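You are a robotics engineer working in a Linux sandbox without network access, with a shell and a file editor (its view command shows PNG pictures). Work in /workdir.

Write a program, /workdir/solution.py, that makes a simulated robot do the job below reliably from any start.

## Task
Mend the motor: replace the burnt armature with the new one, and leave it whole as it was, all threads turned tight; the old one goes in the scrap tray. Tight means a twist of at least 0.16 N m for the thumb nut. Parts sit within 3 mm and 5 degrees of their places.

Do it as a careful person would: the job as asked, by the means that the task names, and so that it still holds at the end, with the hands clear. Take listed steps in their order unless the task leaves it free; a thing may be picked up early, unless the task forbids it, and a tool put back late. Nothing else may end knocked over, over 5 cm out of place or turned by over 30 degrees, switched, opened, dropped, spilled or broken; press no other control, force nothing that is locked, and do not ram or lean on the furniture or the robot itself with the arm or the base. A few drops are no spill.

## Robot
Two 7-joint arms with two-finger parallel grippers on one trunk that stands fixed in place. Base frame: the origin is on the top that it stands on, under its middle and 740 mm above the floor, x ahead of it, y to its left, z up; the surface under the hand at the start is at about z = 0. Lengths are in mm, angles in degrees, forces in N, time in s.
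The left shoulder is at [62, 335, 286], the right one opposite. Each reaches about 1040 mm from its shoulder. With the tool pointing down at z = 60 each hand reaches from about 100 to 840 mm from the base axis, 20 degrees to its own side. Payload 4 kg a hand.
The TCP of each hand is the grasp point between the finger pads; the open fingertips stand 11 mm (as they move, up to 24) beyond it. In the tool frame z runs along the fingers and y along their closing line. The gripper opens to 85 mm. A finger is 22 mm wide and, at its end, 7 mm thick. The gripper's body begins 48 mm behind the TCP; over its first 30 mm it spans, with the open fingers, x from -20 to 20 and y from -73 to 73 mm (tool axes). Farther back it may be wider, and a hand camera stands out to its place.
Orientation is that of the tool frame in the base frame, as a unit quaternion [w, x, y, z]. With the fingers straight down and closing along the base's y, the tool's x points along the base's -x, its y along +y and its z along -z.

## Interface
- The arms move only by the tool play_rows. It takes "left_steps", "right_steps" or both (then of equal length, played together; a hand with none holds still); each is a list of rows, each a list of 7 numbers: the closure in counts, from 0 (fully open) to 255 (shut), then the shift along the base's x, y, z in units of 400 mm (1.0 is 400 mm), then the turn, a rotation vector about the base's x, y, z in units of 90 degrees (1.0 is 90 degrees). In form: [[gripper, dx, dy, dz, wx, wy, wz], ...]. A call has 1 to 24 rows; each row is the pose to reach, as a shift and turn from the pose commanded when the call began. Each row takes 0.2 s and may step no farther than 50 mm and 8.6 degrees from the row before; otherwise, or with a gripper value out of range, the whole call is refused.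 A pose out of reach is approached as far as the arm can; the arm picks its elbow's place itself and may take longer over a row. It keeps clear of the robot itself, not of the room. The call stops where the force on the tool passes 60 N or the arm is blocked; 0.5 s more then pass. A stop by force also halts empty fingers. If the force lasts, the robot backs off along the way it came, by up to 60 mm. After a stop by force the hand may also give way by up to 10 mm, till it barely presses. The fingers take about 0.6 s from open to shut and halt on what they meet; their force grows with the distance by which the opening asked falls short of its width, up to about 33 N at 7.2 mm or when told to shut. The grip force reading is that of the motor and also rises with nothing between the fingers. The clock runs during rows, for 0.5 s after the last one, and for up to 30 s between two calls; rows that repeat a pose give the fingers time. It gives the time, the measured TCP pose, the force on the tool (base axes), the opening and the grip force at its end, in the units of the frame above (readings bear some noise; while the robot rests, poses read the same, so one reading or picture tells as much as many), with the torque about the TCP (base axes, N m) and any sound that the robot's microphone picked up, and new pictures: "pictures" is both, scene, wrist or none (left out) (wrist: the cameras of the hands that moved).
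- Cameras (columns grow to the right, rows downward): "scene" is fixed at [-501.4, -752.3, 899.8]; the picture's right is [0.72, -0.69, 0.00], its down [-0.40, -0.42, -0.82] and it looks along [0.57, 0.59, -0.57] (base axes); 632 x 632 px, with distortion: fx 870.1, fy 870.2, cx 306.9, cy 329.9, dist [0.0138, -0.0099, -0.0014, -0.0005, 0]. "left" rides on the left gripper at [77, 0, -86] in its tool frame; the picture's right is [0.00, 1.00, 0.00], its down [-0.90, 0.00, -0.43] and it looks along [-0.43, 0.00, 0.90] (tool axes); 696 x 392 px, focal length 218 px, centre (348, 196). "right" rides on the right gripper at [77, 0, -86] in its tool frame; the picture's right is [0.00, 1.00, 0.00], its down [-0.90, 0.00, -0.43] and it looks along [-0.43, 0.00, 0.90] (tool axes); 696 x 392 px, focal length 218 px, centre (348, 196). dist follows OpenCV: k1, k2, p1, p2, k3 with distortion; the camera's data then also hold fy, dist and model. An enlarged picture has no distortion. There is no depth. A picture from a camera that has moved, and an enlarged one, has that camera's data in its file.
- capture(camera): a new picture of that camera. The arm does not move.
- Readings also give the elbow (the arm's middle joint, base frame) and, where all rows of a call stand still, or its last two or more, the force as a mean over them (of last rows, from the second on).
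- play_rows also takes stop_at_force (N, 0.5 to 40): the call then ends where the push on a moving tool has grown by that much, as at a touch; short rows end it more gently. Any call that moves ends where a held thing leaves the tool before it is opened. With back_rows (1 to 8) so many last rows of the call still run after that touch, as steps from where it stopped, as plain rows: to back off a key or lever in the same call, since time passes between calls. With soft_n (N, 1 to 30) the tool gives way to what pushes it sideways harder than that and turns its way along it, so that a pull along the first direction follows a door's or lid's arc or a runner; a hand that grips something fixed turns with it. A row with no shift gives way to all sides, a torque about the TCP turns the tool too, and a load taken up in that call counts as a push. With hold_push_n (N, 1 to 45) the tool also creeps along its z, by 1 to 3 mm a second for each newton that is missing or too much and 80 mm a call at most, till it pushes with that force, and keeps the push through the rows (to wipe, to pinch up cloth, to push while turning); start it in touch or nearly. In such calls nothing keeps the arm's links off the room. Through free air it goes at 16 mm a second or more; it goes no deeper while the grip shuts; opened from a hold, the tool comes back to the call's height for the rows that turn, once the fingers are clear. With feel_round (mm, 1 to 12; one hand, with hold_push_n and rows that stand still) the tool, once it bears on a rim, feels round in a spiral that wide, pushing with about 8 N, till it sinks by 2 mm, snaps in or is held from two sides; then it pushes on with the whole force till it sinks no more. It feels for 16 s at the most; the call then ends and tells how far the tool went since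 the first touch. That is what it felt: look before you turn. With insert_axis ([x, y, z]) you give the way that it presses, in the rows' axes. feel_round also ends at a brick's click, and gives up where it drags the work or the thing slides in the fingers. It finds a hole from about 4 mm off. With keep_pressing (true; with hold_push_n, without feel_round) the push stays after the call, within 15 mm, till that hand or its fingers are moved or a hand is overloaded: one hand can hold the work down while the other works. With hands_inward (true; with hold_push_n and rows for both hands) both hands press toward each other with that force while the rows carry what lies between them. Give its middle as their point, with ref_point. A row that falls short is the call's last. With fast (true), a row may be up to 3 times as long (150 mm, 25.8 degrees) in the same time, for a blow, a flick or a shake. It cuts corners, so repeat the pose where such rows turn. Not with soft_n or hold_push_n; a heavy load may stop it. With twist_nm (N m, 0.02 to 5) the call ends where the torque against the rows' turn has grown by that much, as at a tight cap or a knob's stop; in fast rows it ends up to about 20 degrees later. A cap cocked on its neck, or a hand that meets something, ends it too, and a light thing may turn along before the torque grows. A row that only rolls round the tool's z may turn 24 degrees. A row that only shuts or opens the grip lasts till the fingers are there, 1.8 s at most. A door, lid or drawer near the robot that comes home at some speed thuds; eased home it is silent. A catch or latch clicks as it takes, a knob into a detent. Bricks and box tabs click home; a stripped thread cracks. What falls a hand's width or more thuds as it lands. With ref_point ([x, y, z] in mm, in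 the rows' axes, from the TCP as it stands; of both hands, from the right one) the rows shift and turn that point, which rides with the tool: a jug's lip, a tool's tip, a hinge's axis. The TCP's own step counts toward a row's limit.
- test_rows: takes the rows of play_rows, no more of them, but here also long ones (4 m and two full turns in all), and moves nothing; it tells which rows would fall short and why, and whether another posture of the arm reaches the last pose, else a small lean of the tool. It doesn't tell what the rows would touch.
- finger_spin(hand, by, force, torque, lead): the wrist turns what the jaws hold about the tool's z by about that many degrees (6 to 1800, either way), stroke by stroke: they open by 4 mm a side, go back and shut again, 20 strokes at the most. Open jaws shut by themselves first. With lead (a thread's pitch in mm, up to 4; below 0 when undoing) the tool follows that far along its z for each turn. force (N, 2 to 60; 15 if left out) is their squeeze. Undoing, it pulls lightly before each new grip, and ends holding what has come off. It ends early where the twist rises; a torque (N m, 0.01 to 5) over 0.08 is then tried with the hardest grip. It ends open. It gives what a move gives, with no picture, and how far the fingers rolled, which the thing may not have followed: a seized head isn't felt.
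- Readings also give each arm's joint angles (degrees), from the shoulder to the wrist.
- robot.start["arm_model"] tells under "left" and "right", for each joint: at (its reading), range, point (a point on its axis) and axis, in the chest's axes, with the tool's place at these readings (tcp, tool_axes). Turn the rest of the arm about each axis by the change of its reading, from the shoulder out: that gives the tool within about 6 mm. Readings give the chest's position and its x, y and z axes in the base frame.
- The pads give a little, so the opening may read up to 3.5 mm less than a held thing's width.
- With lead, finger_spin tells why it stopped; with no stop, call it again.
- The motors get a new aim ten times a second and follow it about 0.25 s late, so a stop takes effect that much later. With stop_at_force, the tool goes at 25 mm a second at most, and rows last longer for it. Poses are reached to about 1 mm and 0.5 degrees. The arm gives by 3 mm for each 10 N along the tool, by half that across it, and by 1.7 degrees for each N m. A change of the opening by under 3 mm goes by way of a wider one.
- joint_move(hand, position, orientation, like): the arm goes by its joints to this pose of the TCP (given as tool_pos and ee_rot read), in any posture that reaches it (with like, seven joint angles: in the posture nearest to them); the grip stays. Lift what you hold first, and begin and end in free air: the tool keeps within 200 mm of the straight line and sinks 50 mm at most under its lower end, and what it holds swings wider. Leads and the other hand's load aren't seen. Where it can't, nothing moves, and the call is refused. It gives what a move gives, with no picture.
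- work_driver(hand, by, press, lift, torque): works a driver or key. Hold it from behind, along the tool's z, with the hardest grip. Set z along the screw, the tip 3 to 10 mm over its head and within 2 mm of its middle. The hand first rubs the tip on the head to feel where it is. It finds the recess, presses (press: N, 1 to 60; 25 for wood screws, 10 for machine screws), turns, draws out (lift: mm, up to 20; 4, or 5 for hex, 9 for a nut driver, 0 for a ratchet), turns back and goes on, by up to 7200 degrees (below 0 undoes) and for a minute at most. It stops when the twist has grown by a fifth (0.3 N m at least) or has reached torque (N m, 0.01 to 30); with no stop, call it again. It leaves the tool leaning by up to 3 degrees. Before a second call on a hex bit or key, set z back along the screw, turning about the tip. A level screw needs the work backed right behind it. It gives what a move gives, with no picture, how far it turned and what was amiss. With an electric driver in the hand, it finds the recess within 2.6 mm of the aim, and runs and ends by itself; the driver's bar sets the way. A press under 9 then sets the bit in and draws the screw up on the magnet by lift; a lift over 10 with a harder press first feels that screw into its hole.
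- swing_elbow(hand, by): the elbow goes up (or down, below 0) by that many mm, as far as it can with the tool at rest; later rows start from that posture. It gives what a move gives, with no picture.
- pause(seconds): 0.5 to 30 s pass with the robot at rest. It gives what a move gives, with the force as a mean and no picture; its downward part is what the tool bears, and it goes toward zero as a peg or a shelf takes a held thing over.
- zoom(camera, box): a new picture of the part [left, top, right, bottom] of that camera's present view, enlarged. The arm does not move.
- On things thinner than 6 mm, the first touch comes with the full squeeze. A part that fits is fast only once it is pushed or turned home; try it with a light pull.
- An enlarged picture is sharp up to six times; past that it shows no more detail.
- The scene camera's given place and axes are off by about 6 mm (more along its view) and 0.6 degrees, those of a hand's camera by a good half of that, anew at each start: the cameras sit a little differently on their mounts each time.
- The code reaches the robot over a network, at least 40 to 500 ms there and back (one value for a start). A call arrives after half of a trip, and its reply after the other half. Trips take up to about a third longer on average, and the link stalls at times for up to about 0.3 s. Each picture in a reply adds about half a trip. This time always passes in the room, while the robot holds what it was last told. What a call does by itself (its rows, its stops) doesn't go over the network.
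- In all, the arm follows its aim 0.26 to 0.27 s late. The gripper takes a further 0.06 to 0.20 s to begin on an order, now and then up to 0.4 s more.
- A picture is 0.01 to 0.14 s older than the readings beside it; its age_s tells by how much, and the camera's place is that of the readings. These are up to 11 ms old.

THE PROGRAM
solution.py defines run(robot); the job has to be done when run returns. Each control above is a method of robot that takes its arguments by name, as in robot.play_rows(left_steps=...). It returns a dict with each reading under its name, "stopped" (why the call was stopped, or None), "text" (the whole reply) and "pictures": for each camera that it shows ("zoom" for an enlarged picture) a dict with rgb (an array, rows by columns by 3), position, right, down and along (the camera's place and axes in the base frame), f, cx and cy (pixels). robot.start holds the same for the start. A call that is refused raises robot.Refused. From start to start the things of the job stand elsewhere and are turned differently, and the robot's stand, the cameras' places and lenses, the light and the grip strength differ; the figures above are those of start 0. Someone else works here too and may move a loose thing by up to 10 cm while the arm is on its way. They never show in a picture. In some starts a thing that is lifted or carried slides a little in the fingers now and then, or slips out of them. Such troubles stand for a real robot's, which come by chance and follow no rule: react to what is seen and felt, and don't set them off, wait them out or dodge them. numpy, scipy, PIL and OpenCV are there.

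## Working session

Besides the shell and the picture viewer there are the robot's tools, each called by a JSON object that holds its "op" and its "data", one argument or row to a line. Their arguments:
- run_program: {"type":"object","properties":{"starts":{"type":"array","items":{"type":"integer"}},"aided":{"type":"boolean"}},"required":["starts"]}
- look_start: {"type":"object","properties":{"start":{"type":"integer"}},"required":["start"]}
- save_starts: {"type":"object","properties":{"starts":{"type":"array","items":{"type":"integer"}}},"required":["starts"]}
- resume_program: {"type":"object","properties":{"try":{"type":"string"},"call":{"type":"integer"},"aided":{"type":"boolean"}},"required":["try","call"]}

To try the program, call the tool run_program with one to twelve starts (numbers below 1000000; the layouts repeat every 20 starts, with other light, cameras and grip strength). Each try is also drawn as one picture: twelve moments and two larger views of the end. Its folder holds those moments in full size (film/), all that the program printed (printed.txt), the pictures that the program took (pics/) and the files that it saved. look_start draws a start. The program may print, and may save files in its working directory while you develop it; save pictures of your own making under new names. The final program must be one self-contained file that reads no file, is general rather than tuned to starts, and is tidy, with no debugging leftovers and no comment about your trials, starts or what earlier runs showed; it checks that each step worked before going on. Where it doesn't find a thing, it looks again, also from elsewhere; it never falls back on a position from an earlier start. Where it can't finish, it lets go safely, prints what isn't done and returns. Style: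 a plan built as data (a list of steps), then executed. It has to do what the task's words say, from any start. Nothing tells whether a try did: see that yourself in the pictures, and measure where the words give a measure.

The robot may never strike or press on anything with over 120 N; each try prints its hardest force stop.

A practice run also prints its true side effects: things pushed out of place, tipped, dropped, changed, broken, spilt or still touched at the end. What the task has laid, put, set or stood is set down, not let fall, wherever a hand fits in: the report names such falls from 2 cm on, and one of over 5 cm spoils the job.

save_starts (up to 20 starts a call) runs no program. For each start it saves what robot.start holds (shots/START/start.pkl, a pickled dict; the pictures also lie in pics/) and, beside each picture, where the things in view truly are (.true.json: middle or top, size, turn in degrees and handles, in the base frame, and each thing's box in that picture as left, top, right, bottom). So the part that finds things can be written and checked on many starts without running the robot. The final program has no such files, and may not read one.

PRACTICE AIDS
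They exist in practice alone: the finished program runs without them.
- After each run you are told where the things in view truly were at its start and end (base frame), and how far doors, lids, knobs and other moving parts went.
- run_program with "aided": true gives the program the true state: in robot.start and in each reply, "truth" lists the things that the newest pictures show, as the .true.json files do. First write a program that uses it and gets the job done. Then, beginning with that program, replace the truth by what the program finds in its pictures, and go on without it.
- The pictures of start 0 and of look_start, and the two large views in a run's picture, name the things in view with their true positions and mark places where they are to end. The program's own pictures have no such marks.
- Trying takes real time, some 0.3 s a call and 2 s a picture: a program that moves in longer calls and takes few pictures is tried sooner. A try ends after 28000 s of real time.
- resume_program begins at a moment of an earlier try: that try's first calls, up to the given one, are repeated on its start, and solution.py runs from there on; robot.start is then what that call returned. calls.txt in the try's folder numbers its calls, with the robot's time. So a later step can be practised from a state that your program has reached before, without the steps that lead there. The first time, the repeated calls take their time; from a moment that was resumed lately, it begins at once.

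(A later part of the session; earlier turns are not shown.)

```bash
cd /workdir && ls dev && cat dev/build.sh && wc -l dev/p*.py
```

```text
base.py
build.sh
ed.py
finds.py
h.py
hook.py
lab.py
mont.py
p1_049.py
p1_motion.py
p2_vision.py
p3_027.py
p3_036.py
p3_043.py
p3_049.py
p3_job.py
p3_old.py
plan.py
s.sh
show.sh
slides.py
sol_016.py
sol_017.py
sol_041.py
t_carry.py
t_drop.py
t_probe.py
t_rel.py
t_res.py
t_roll.py
t_roll2.py
t_slip.py
t_stand.py
t_swing.py
tight.py
#!/bin/bash
cd /workdir && cat dev/p1_motion.py dev/p2_vision.py dev/p3_job.py "$@" > solution.py && python3 -m py_compile solution.py && wc -l solution.py
   288 dev/p1_049.py
   303 dev/p1_motion.py
   243 dev/p2_vision.py
   732 dev/p3_027.py
   775 dev/p3_036.py
   848 dev/p3_043.py
   888 dev/p3_049.py
   905 dev/p3_job.py
   565 dev/p3_old.py
    17 dev/plan.py
  5564 total
```

```bash
cd /workdir && cat dev/p1_motion.py
```

```text
"""Mend the motor: swap the burnt armature for the new one and close the motor up again.

Lengths are in mm, angles in degrees, forces in N, twists in N m, all in the base frame.
"""
from contextlib import contextmanager
from dataclasses import dataclass, field
from functools import partial
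from itertools import product
from typing import Callable

import cv2
import numpy as np
from scipy.ndimage import distance_transform_edt
from scipy.optimize import least_squares
from scipy.spatial import KDTree
from scipy.spatial.transform import Rotation

X, Y, Z, YAW, PITCH, ROLL = range(6)
UP = np.array([0.0, 0.0, 1.0])


class Setback(Exception):
    """A step did not work; the step may be begun again."""


def wrap(angle, period=360.0):
    """The smallest turn that does the same as angle to a thing that looks the same after each period."""
    return (angle + period / 2) % period - period / 2


def bearing(vector):
    return float(np.degrees(np.arctan2(vector[1], vector[0])))


def level(angle):
    """The level unit vector with this bearing."""
    return np.array([np.cos(np.radians(angle)), np.sin(np.radians(angle)), 0.0])


def at_height(point, z):
    return np.array([point[0], point[1], z], float)


def apart(a, b):
    """The level distance between two points."""
    return float(np.hypot(a[0] - b[0], a[1] - b[1]))


def turned(angle):
    return Rotation.from_euler("z", angle, degrees=True)


def tool_turn(heading, lean=0.0):
    """The tool pointing down with its camera toward heading, the fingers leaning that way by lean."""
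    cos, sin = np.cos(np.radians(lean)), np.sin(np.radians(lean))
    x, z = cos * level(heading) + sin * UP, sin * level(heading) - cos * UP
    return Rotation.from_matrix(np.column_stack([x, np.cross(z, x), z]))


def in_camera(points, tcp, tool_axes, mount):
    """The points in the axes (right, down, along) of a camera; mount is its place and rotation vector on the tool."""
    return ((points - tcp) @ tool_axes - mount[:3]) @ Rotation.from_rotvec(mount[3:], degrees=True).as_matrix()


# ---------------------------------------------------------------------------------------------
# The arms
# ---------------------------------------------------------------------------------------------

UPPER_ARM, FOREARM, WRIST_TO_TCP = 420.8, 314.3, 309.5
FULL_GAP = 85.0
BEND_RANGE = 110.0      # how far the wrist is bent
ROLL_RANGE = 140.0      # how far the last joint is used, either way
ROLL_STEP = 12.0        # per row; the last joint does this alone, faster rolls swing the elbow
HOVER = 190.0           # a TCP height at which empty fingers clear the motor
LOOKOUT = 300.0         # one at which they clear everything on the bench
HIGH = 380.0            # and one at which they do so in a move by the joints
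TRUNK, AHEAD = np.zeros(3), np.array([240.0, 0.0, 0.0])     # both hands reach the second with ease
PARKED_JOINTS = [-10.0, 13.0, 0.0, 78.0, 0.0, 89.0, 0.0]


class Link:
    """The robot with its newest readings."""

    def __init__(self, robot):
        self.robot = robot
        self.reading = robot.start

    def call(self, control, **arguments):
        reply = getattr(self.robot, control)(**arguments)
        if "left_tool_pos" in reply:
            self.reading = reply
        return reply


class Arm:
    """One arm, moved by absolute poses. aim and aim_turn follow the pose that is commanded."""

    def __init__(self, link, side):
        self.link, self.side = link, side
        self.sign = 1.0 if side == "right" else -1.0
        points = np.array(link.robot.start["arm_model"][side]["point"], float)
        self.shoulder = at_height(points[0], points[1][2]) + link.reading["chest position"]
        self.other_shoulder = self.shoulder * [1, -1, 1]
        self.opening = self.gap
        self.aim, self.aim_turn = self.pos, self.turn
        self.camera = link.robot.start["pictures"][side]
        axes = Rotation.from_matrix(np.transpose([self.camera[name] for name in ("right", "down", "along")]))
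        self.mount = np.append(self.turn.inv().apply(self.camera["position"] - self.pos),
                               (self.turn.inv() * axes).as_rotvec(degrees=True))

    def read(self, name):
        return np.array(self.link.reading[f"{self.side}_{name}"], float)

    @property
    def pos(self):
        return self.read("tool_pos")

    @property
    def turn(self):
        return Rotation.from_quat(self.read("ee_rot")[[1, 2, 3, 0]])

    @property
    def gap(self):
        return float(self.read("finger_gap"))

    @property
    def force(self):
        mean = f"{self.side}_mean force" in self.link.reading
        return self.read("mean force" if mean else "contact_force")

    @property
    def heading(self):
        return bearing(self.aim_turn.apply([0, 1, 0])) + 90.0

    @property
    def elbow_has_sunk(self):
        return abs(self.read("joint angles")[2]) > 100

    def azimuth(self, point):
        return bearing(np.subtract(point[:2], self.shoulder[:2]))

    def roll(self, point, heading):
        """About how far the last joint is from its middle in this pose."""
        return wrap(heading - self.azimuth(point))

    def reaches(self, point, heading, lean=0.0):
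        """Whether a pose is within the range of the joints, with the elbow up, and clear of the robot itself."""
        fingers = tool_turn(heading, lean).apply([0, 0, 1])
        wrist, other = point - WRIST_TO_TCP * fingers, self.other_shoulder
        span = np.linalg.norm(wrist - self.shoulder)
        parked_arm = other + 0.23 * (wrist - other)[Z] * level(10 * self.sign)
        gaps = [(wrist, self.shoulder, 190), (wrist, parked_arm, 155), (wrist, TRUNK, 70),
                (point, self.shoulder, 120), (point, other, 120), (point, TRUNK, 70)]
        if not 268 < span < 712 or any(apart(end, post) < least for end, post, least in gaps):
            return False
        slope = (np.arcsin((wrist - self.shoulder)[Z] / span)
                 - np.arccos((span ** 2 + FOREARM ** 2 - UPPER_ARM ** 2) / (2 * span * FOREARM)))
        forearm = np.cos(slope) * level(self.azimuth(wrist)) + np.sin(slope) * UP
        return np.degrees(np.arccos(forearm @ fingers)) < BEND_RANGE and abs(self.roll(wrist, heading)) <= ROLL_RANGE

    def viewpoints(self, point):
        """Two poses (place, heading) from which the camera sees point between the open fingers, if there are any."""
        for swing in (0, 30, -30, 60, -60):
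            poses = []
            for heading in self.azimuth(point) + swing + np.array([-30, 30]):
                places = at_height(point, LOOKOUT) - np.outer(sorted(range(-150, 166, 15), key=abs), level(heading))
                poses += [(place, heading) for place in places if self.reaches(place, heading)][:1]
            if len(poses) == 2:
                return poses
        return []

    def play(self, poses, **options):
        """Plays (opening, position, turn) rows. Returns why they were stopped, or None."""
        for first in range(0, len(poses), 24):
            part = poses[first:first + 24]
            rows, before = [], np.zeros(3)
            for opening, point, turn in part:
                swing = (turn * self.aim_turn.inv()).as_rotvec(degrees=True)
                if np.linalg.norm(swing - before) > 180:
                    swing *= 1 - 360 / np.linalg.norm(swing)
                before = swing
                rows.append([float(np.clip(255 * (1 - opening / FULL_GAP), 0, 255)),
                             *((point - self.aim) / 400).tolist(), *(swing / 90).tolist()])
            reply = self.link.call("play_rows", **{f"{self.side}_steps": rows}, **options)
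            self.opening, end, end_turn = part[-1]
            stopped = reply["stopped"]
            fell_short = "out of reach" in reply["text"] and np.linalg.norm(self.pos - end) > 3
            if stopped and "on the row's line" in stopped:
                way = (end - self.aim) / max(np.linalg.norm(end - self.aim), 1e-9)
                self.aim = self.aim + way * (way @ (self.pos - self.aim))
                if (end_turn * self.aim_turn.inv()).magnitude() > 1e-3:
                    self.aim_turn = self.turn
            elif stopped or fell_short or "hold_push_n" in options:
                self.aim, self.aim_turn = self.pos, self.turn
            else:
                self.aim, self.aim_turn = end, end_turn
            if stopped and "left the tool" in stopped:
                raise Setback(f"what the {self.side} hand held has slipped out")
            if fell_short and not stopped:
                raise Setback(f"the {self.side} arm fell short of its aim")
            if stopped:
                return stopped
        return None

    def line(self, point, step=25.0, turn=None, **options):
        """A straight move, in rows of at most step."""
        point, start, start_turn = np.asarray(point, float), self.aim, self.aim_turn
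        swing = np.zeros(3) if turn is None else (turn * start_turn.inv()).as_rotvec()
        count = max(np.linalg.norm(point - start) / step, np.degrees(np.linalg.norm(swing)) / 6, 1)
        shares = np.linspace(0, 1, int(np.ceil(count)) + 1)[1:]
        return self.play([(self.opening, start + (point - start) * share,
                           Rotation.from_rotvec(swing * share) * start_turn) for share in shares], **options)

    def go(self, point, step=25.0, turn=None):
        """A straight move through free air."""
        if self.line(point, step, turn):
            raise Setback(f"the {self.side} hand met something on its way")

    def feel(self, z, force, step=1.5):
        """Goes straight up or down to z, or till it touches something. Tells whether it did."""
        return bool(self.line(at_height(self.aim, z), step, stop_at_force=force))

    def rise(self, z, step=25.0):
        if self.aim[Z] < z:
            self.go(at_height(self.aim, z), step)

    def travel(self, point, heading, lean=0.0, step=40.0):
        """Goes to a pose with a soft start and end: round the shoulder where need be, rising early and sinking late."""
        def polar(where, way, tilt):
            return np.array([self.azimuth(where), apart(where, self.shoulder), self.roll(where, way), tilt])

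        def pose(share):
            azimuth, _, roll, tilt = start + change * share
            radius = max(apart(self.aim + shift * share, self.shoulder), min(start[1], end[1], 300))
            z = self.aim[Z] + shift[Z] * (share ** 2 if shift[Z] < 0 else 1 - (1 - share) ** 2)
            return self.opening, at_height(self.shoulder + radius * level(azimuth), z), tool_turn(azimuth + roll, tilt)

        tilt_now = np.degrees(np.arcsin(self.aim_turn.apply([1, 0, 0])[2]))
        start, end = polar(self.aim, self.heading, tilt_now), polar(point, heading, lean)
        change, shift = end - start, point - self.aim
        length = np.linalg.norm([np.radians(change[0]) * max(start[1], end[1]), 1.3 * change[1], 1.6 * shift[Z]])
        angle = np.hypot(change[0] + change[2], change[3])
        count = int(np.ceil(1.3 * max(length / step, angle / 7.5, 1)))
        speeds = np.minimum(1, np.minimum(np.arange(count) + 0.5, count - 0.5 - np.arange(count)) / (0.2 * count))
        if self.play([pose(share) for share in np.cumsum(speeds) / speeds.sum()]):
            raise Setback(f"the {self.side} hand met something on its way")
        self.trim()

    def climb(self, z):
        """Takes the hand up to z, upright, and to where the arm reaches that high."""
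        if self.aim[Z] < z - 5:
            self.rise(HOVER, 40)
            places = np.linspace(at_height(self.aim, z), at_height(AHEAD, z), 20)
            self.travel(next(place for place in places if self.reaches(place, self.azimuth(place))), self.heading)

    def trim(self):
        """The joints stick a little, so no one reading gives the commanded pose: leans toward each."""
        self.aim = self.aim + 0.35 * (self.pos - self.aim)
        self.aim_turn = Rotation.from_rotvec(0.35 * (self.turn * self.aim_turn.inv()).as_rotvec()) * self.aim_turn

    def align(self, point, within=0.45):
        """Brings the measured TCP over point. The joints stick, so small errors are taken by halves."""
        for _ in range(5):
            miss = apart(self.pos, point)
            if miss < within:
                break
            self.go(self.aim + at_height(point - self.pos, 0) * max(0.5, 1 - 0.5 / miss), 5)
        self.aim = at_height(self.pos, self.aim[Z])

    def grip(self, opening):
        self.play([(opening, self.aim, self.aim_turn)])

    def rolling(self, opening, roll, lift=0.0):
        """The rows that turn the last joint to roll on the spot, rising by lift meanwhile."""
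        start = self.roll(self.aim, self.heading)
        shares = np.linspace(0, 1, int(np.ceil(abs(roll - start) / ROLL_STEP)) + 1)[1:]
        return [(opening, self.aim + lift * share * UP, turned((roll - start) * share) * self.aim_turn)
                for share in shares]

    def look(self, point, radius):
        """An enlarged picture of what lies within radius of point."""
        local = in_camera(point, self.pos, self.turn.as_matrix(), self.mount)
        size = np.array(self.camera["rgb"].shape[1::-1])
        middle = self.camera["f"] * local[:2] / local[Z] + [self.camera["cx"], self.camera["cy"]]
        half = max(self.camera["f"] * radius * np.linalg.norm(local) / local[Z] ** 2, 25)
        middle = np.clip(middle, 10, size - 10)
        box = np.append(np.maximum(middle - half, 0), np.minimum(middle + half, size))
        reply = self.link.call("zoom", camera=self.side, box=[int(edge) for edge in box])
        return View(reply["pictures"]["zoom"], self)

    def park(self):
        """Draws the hand up and takes it aside by the joints, which sets the elbow upright again."""
        azimuth = -10.0 * self.sign
        point = at_height(self.shoulder + 410 * level(azimuth), HIGH)
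        if np.linalg.norm(self.pos - point) < 10:
            return
        self.climb(HIGH)
        try:
            self.link.call("joint_move", hand=self.side, position=point.tolist(), like=PARKED_JOINTS,
                           orientation=tool_turn(azimuth).as_quat()[[3, 0, 1, 2]].tolist())
            self.aim, self.aim_turn = self.pos, self.turn
        except self.link.robot.Refused:
            self.travel(point, azimuth)
```

```bash
cd /workdir && cat dev/p2_vision.py
```

```text
# ---------------------------------------------------------------------------------------------
# Seeing. A pose is [x, y, z, yaw, pitch, roll] of a thing's foot.
# ---------------------------------------------------------------------------------------------

MOUNT_STIFFNESS = np.array([0.4, 0.4, 0.4, 6, 6, 6])     # how far the given place of a camera is trusted


def pose_at(point, yaw=0.0):
    return np.array([point[X], point[Y], point[Z], yaw, 0, 0], float)


def attitude(pose):
    return Rotation.from_euler("ZYX", pose[YAW:], degrees=True)


def placed(pose, points):
    return attitude(pose).apply(points) + pose[:3]


def circle(radius, z, x=0.0, y=0.0, count=32, arc=(0, 360)):
    """Edge points, each with its direction: rows of [x, y, z, dx, dy, dz]."""
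    angles = np.linspace(*arc, 2 * count + 1)[1::2]
    return np.array([[*(radius * level(angle) + [x, y, z]), *level(angle + 90)] for angle in angles])


def segment(start, end, count):
    way = np.subtract(end, start) / np.linalg.norm(np.subtract(end, start))
    return np.array([[*point, *way] for point in np.linspace(start, end, count)])


def hoop(radius, x, z):
    """The top of a circle round a level axis that runs along x at height z."""
    return circle(radius, x, z, count=10, arc=(-70, 70))[:, [2, 1, 0, 5, 4, 3]]


def rectangle(length, width, z, spacing=4):
    x, y = length / 2, width / 2
    return np.vstack([mirrored(segment((2 - x, y, z), (x - 2, y, z), length // spacing), Y),
                      mirrored(segment((x, 2 - y, z), (x, y - 2, z), width // spacing + 2), X)])


def mirrored(edges, axis):
    flip = np.ones(6)
    flip[[axis, axis + 3]] = -1
    return np.vstack([edges, edges * flip])


def shifted(edges, by):
    return edges + [*by, 0, 0, 0]


def pitched(edges, angle):
    return Rotation.from_euler("y", angle, degrees=True).apply(edges.reshape(-1, 3)).reshape(-1, 6)


def grid(middle, reach, step, z):
    """Level points round middle, as an array of x by y by 3."""
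    xs, ys = (middle[k] + step * np.arange(-int(reach[k] / step), int(reach[k] / step) + 1) for k in (X, Y))
    return np.stack(np.broadcast_arrays(xs[:, None], ys[None, :], float(z)), axis=2)


class View:
    """An enlarged picture of a hand's camera (these have no distortion), placed by the tool's reading."""

    def __init__(self, picture, arm):
        self.arm, self.tcp, self.tool_axes = arm, arm.pos, arm.turn.as_matrix()
        self.focal, self.middle = picture["f"], np.array([picture["cx"], picture["cy"]]) - 0.5
        self.rgb = cv2.GaussianBlur(picture["rgb"].astype(np.float32), (0, 0), 0.8)

    def project(self, points, mount=None):
        local = in_camera(points, self.tcp, self.tool_axes, self.arm.mount if mount is None else mount)
        return self.middle + self.focal * local[..., :2] / np.maximum(local[..., 2:], 1.0)

    def scale(self, point):
        """Pixels to a millimetre there."""
        return self.focal / max(in_camera(point, self.tcp, self.tool_axes, self.arm.mount)[Z], 1.0)

    def colours(self, points, grain=0.0):
        """The colours at an array of points, averaged over about grain mm; nan outside the picture."""
        blur = 0.4 * grain * self.scale(points.reshape(-1, 3).mean(axis=0))
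        return sample(cv2.GaussianBlur(self.rgb, (0, 0), min(blur, 8)) if blur > 0.5 else self.rgb,
                      self.project(points))

    def tints(self, points, grain):
        """How much redder, brighter and bluer the points look than most of the picture, which is the mat."""
        ratios = np.log((self.colours(points, grain) + 4) / (np.median(self.rgb[::4, ::4], axis=(0, 1)) + 4))
        red, green, blue = np.moveaxis(ratios, -1, 0)
        return red - green, green, blue - green

    def shows_mat(self, points):
        redder, brighter, bluer = self.tints(points, 3.0)
        return (redder < 0.17) & (redder + bluer < 0.14) & (bluer > -0.25) & (brighter < 0.5) & (brighter > -1.2)

    def edge_field(self, points, step):
        """On a level grid: how surely there is an edge, as a complex number with twice its bearing."""
        rgb = self.colours(points, step)
        along_x, along_y = (cv2.Sobel(rgb, cv2.CV_32F, k, 1 - k, scale=1 / 8) for k in (0, 1))
        slope = along_x + 1j * along_y
        weight = 1 / ((np.abs(slope) ** 2).sum(axis=2) + (4 + 2 * step) ** 2)
        return (weight * (slope ** 2).sum(axis=2)).astype(np.complex64)

    def match_edges(self, pose, edges, reach):
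        """For each edge point: the strongest edge within reach across it, its normal and its weight."""
        points, ways = placed(pose, edges[:, :3]), attitude(pose).apply(edges[:, 3:])
        pixels = self.project(points)
        along = self.project(points + 0.1 * ways) - pixels
        normals = along[:, ::-1] * [-1, 1] / np.linalg.norm(along, axis=1, keepdims=True)
        scale = self.scale(points.mean(axis=0))
        span = int(4 * max(reach * scale, 2.0)) + 3
        offsets = np.arange(-span, span + 1) / 4
        profiles = sample(self.rgb, pixels[:, None] + offsets[None, :, None] * normals[:, None])
        slopes = np.nan_to_num(np.linalg.norm(profiles[:, 6:] - profiles[:, :-6], axis=2)) / 1.5
        best = slopes.argmax(axis=1)
        inside = (best > 0) & (best < slopes.shape[1] - 1) & ~np.isnan(profiles).any(axis=(1, 2))
        weights = inside * np.clip((slopes.max(axis=1) - 2) / 8, 0, 1)
        return pixels + offsets[3 + best, None] * normals, normals / scale, weights

    def misses(self, pose, edges, match, mount=None):
        """How far the edge points lie beside their matches, in mm."""
        targets, normals, _ = match
        return ((self.project(placed(pose, edges[:, :3]), mount) - targets) * normals).sum(axis=1)


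def sample(image, pixels):
    return cv2.remap(image, pixels.astype(np.float32), None, cv2.INTER_LINEAR,
                     borderMode=cv2.BORDER_CONSTANT, borderValue=[np.nan] * 3)


# Tints: each tells how surely the points show it, from 0 to 1.

def red(view, points, step):
    return np.clip((view.tints(points, step)[0] - 0.1) / 0.2, 0, 1)


def golden(view, points, step):
    """Brass or bright copper."""
    redder, _, bluer = view.tints(points, step)
    return np.clip((redder / 4 - bluer - 0.12) / 0.15, 0, 1)


def dull(view, points, step):
    return 1 - golden(view, points, step)


def steely(view, points, step):
    return ~view.shows_mat(points) * np.clip((0.4 - view.tints(points, step)[0]) / 0.1, 0, 1)


@dataclass
class Shape:
    """How a thing looks in its own frame: its edges, and spots that have a tint."""
    edges: np.ndarray
    spots: np.ndarray = None
    tint: Callable = red


def search(views, shape, middle, reach, step, yaws=(0.0,), avoid=()):
    """The level pose within reach of middle where the shape shows best in the views, and its score (1 at most)."""
    edges, spots = shape.edges, np.empty((0, 6)) if shape.spots is None else shape.spots
    margin = int(np.linalg.norm(np.vstack([edges, spots])[:, :2], axis=1).max() / step) + 2
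    places = grid(middle, reach, step, middle[Z])
    rows, columns = places.shape[:2]

    def layer(field, z):
        """A field at this height, as a mean over the views that show each place."""
        wide = np.array([rows // 2 + margin + 0.5, columns // 2 + margin + 0.5]) * step
        values = np.array([field(view, grid(middle, wide, step, middle[Z] + z), step) for view in views])
        counts = np.maximum((~np.isnan(values)).sum(axis=0), min(len(views), 2))
        return np.nansum(values, axis=0) / counts.astype(np.float32)

    def mean_over(points, yaw, fields, factors):
        cells = np.rint(turned(yaw).apply(points[:, :3])[:, :2] / step).astype(int) + margin
        return sum((fields[z][i:i + rows, j:j + columns] * factor).real
                   for (i, j), z, factor in zip(cells, points[:, Z].round(), factors)) / len(points)

    edge_layers = {z: layer(View.edge_field, z) for z in set(edges[:, Z].round())}
    tint_layers = {z: layer(shape.tint, z) for z in set(spots[:, Z].round())}
    best = (None, -np.inf)
    for yaw in yaws:
        ways = turned(yaw).apply(edges[:, 3:])
        score = mean_over(edges, yaw, edge_layers, ((ways[:, Y] + 1j * ways[:, X]) ** 2).astype(np.complex64))
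        if len(spots):
            score *= mean_over(spots, yaw, tint_layers, np.ones(len(spots), np.float32))
        for point in avoid:
            score[np.linalg.norm(places[..., :2] - point[:2], axis=2) < 15] = -1
        peak = np.unravel_index(score.argmax(), score.shape)
        if score[peak] > best[1]:
            best = (pose_at(places[peak], yaw), float(score[peak]))
    return best


def search_heights(views, shape, middle, reach, step, yaws):
    """The same for cameras that are not gauged yet, which misjudge heights."""
    return max((search(views, shape, middle[:3] + lift * UP, reach, step, yaws) for lift in (-10, -5, 0, 5, 10)),
               key=lambda found: found[1])


def refine(views, edges, pose, free, reaches=(1.0, 0.6)):
    """Fits the free parts of the pose to the edges. Returns it with the share of edge points that agree."""
    free = list(free)

    def with_values(values):
        trial = pose.copy()
        trial[free] = values
        return trial

    for reach in reaches:
        matches = [view.match_edges(pose, edges, reach) for view in views]
        start = pose[free]
        fit = least_squares(lambda values: np.concatenate(
            [view.misses(with_values(values), edges, match) * match[2] for view, match in zip(views, matches)]
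            + [0.02 * (values - start)]), start, loss="cauchy", f_scale=reach / 3)
        pose = with_values(fit.x)
    agree = [(np.abs(view.misses(pose, edges, match)) < reaches[-1] / 2) & (match[2] > 0.2)
             for view, match in zip(views, matches)]
    return pose, float(np.mean(agree))


def fit_mount(views, shape, pose):
    """Finds how a camera sits on its hand, and the level pose of a thing that all its views show.

    Returns the mount, the pose and the share of edge points that agree.
    """
    given, edges = views[0].arm.mount, shape.edges
    matches = []
    for view in views:
        seen, _ = search_heights([view], shape, pose, (16, 16), 0.7, pose[YAW] + np.arange(-6, 7, 2))
        seen, _ = refine([view], edges, seen, (X, Y, Z, YAW), (2.0, 1.2, 0.8))
        matches.append(view.match_edges(seen, edges, 0.6))
    weights = np.concatenate([match[2] for match in matches])

    def level_pose(values):
        return pose_at([values[6], values[7], pose[Z]], values[8])

    def misses(values):
        return np.concatenate([view.misses(level_pose(values), edges, match, values[:6])
                               for view, match in zip(views, matches)])

    values = least_squares(lambda trial: np.append(weights * misses(trial), MOUNT_STIFFNESS * (trial[:6] - given)),
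                           np.append(given, pose[[X, Y, YAW]])).x
    return values[:6], level_pose(values), float(np.mean((np.abs(misses(values)) < 0.6) & (weights > 0.2)))
```

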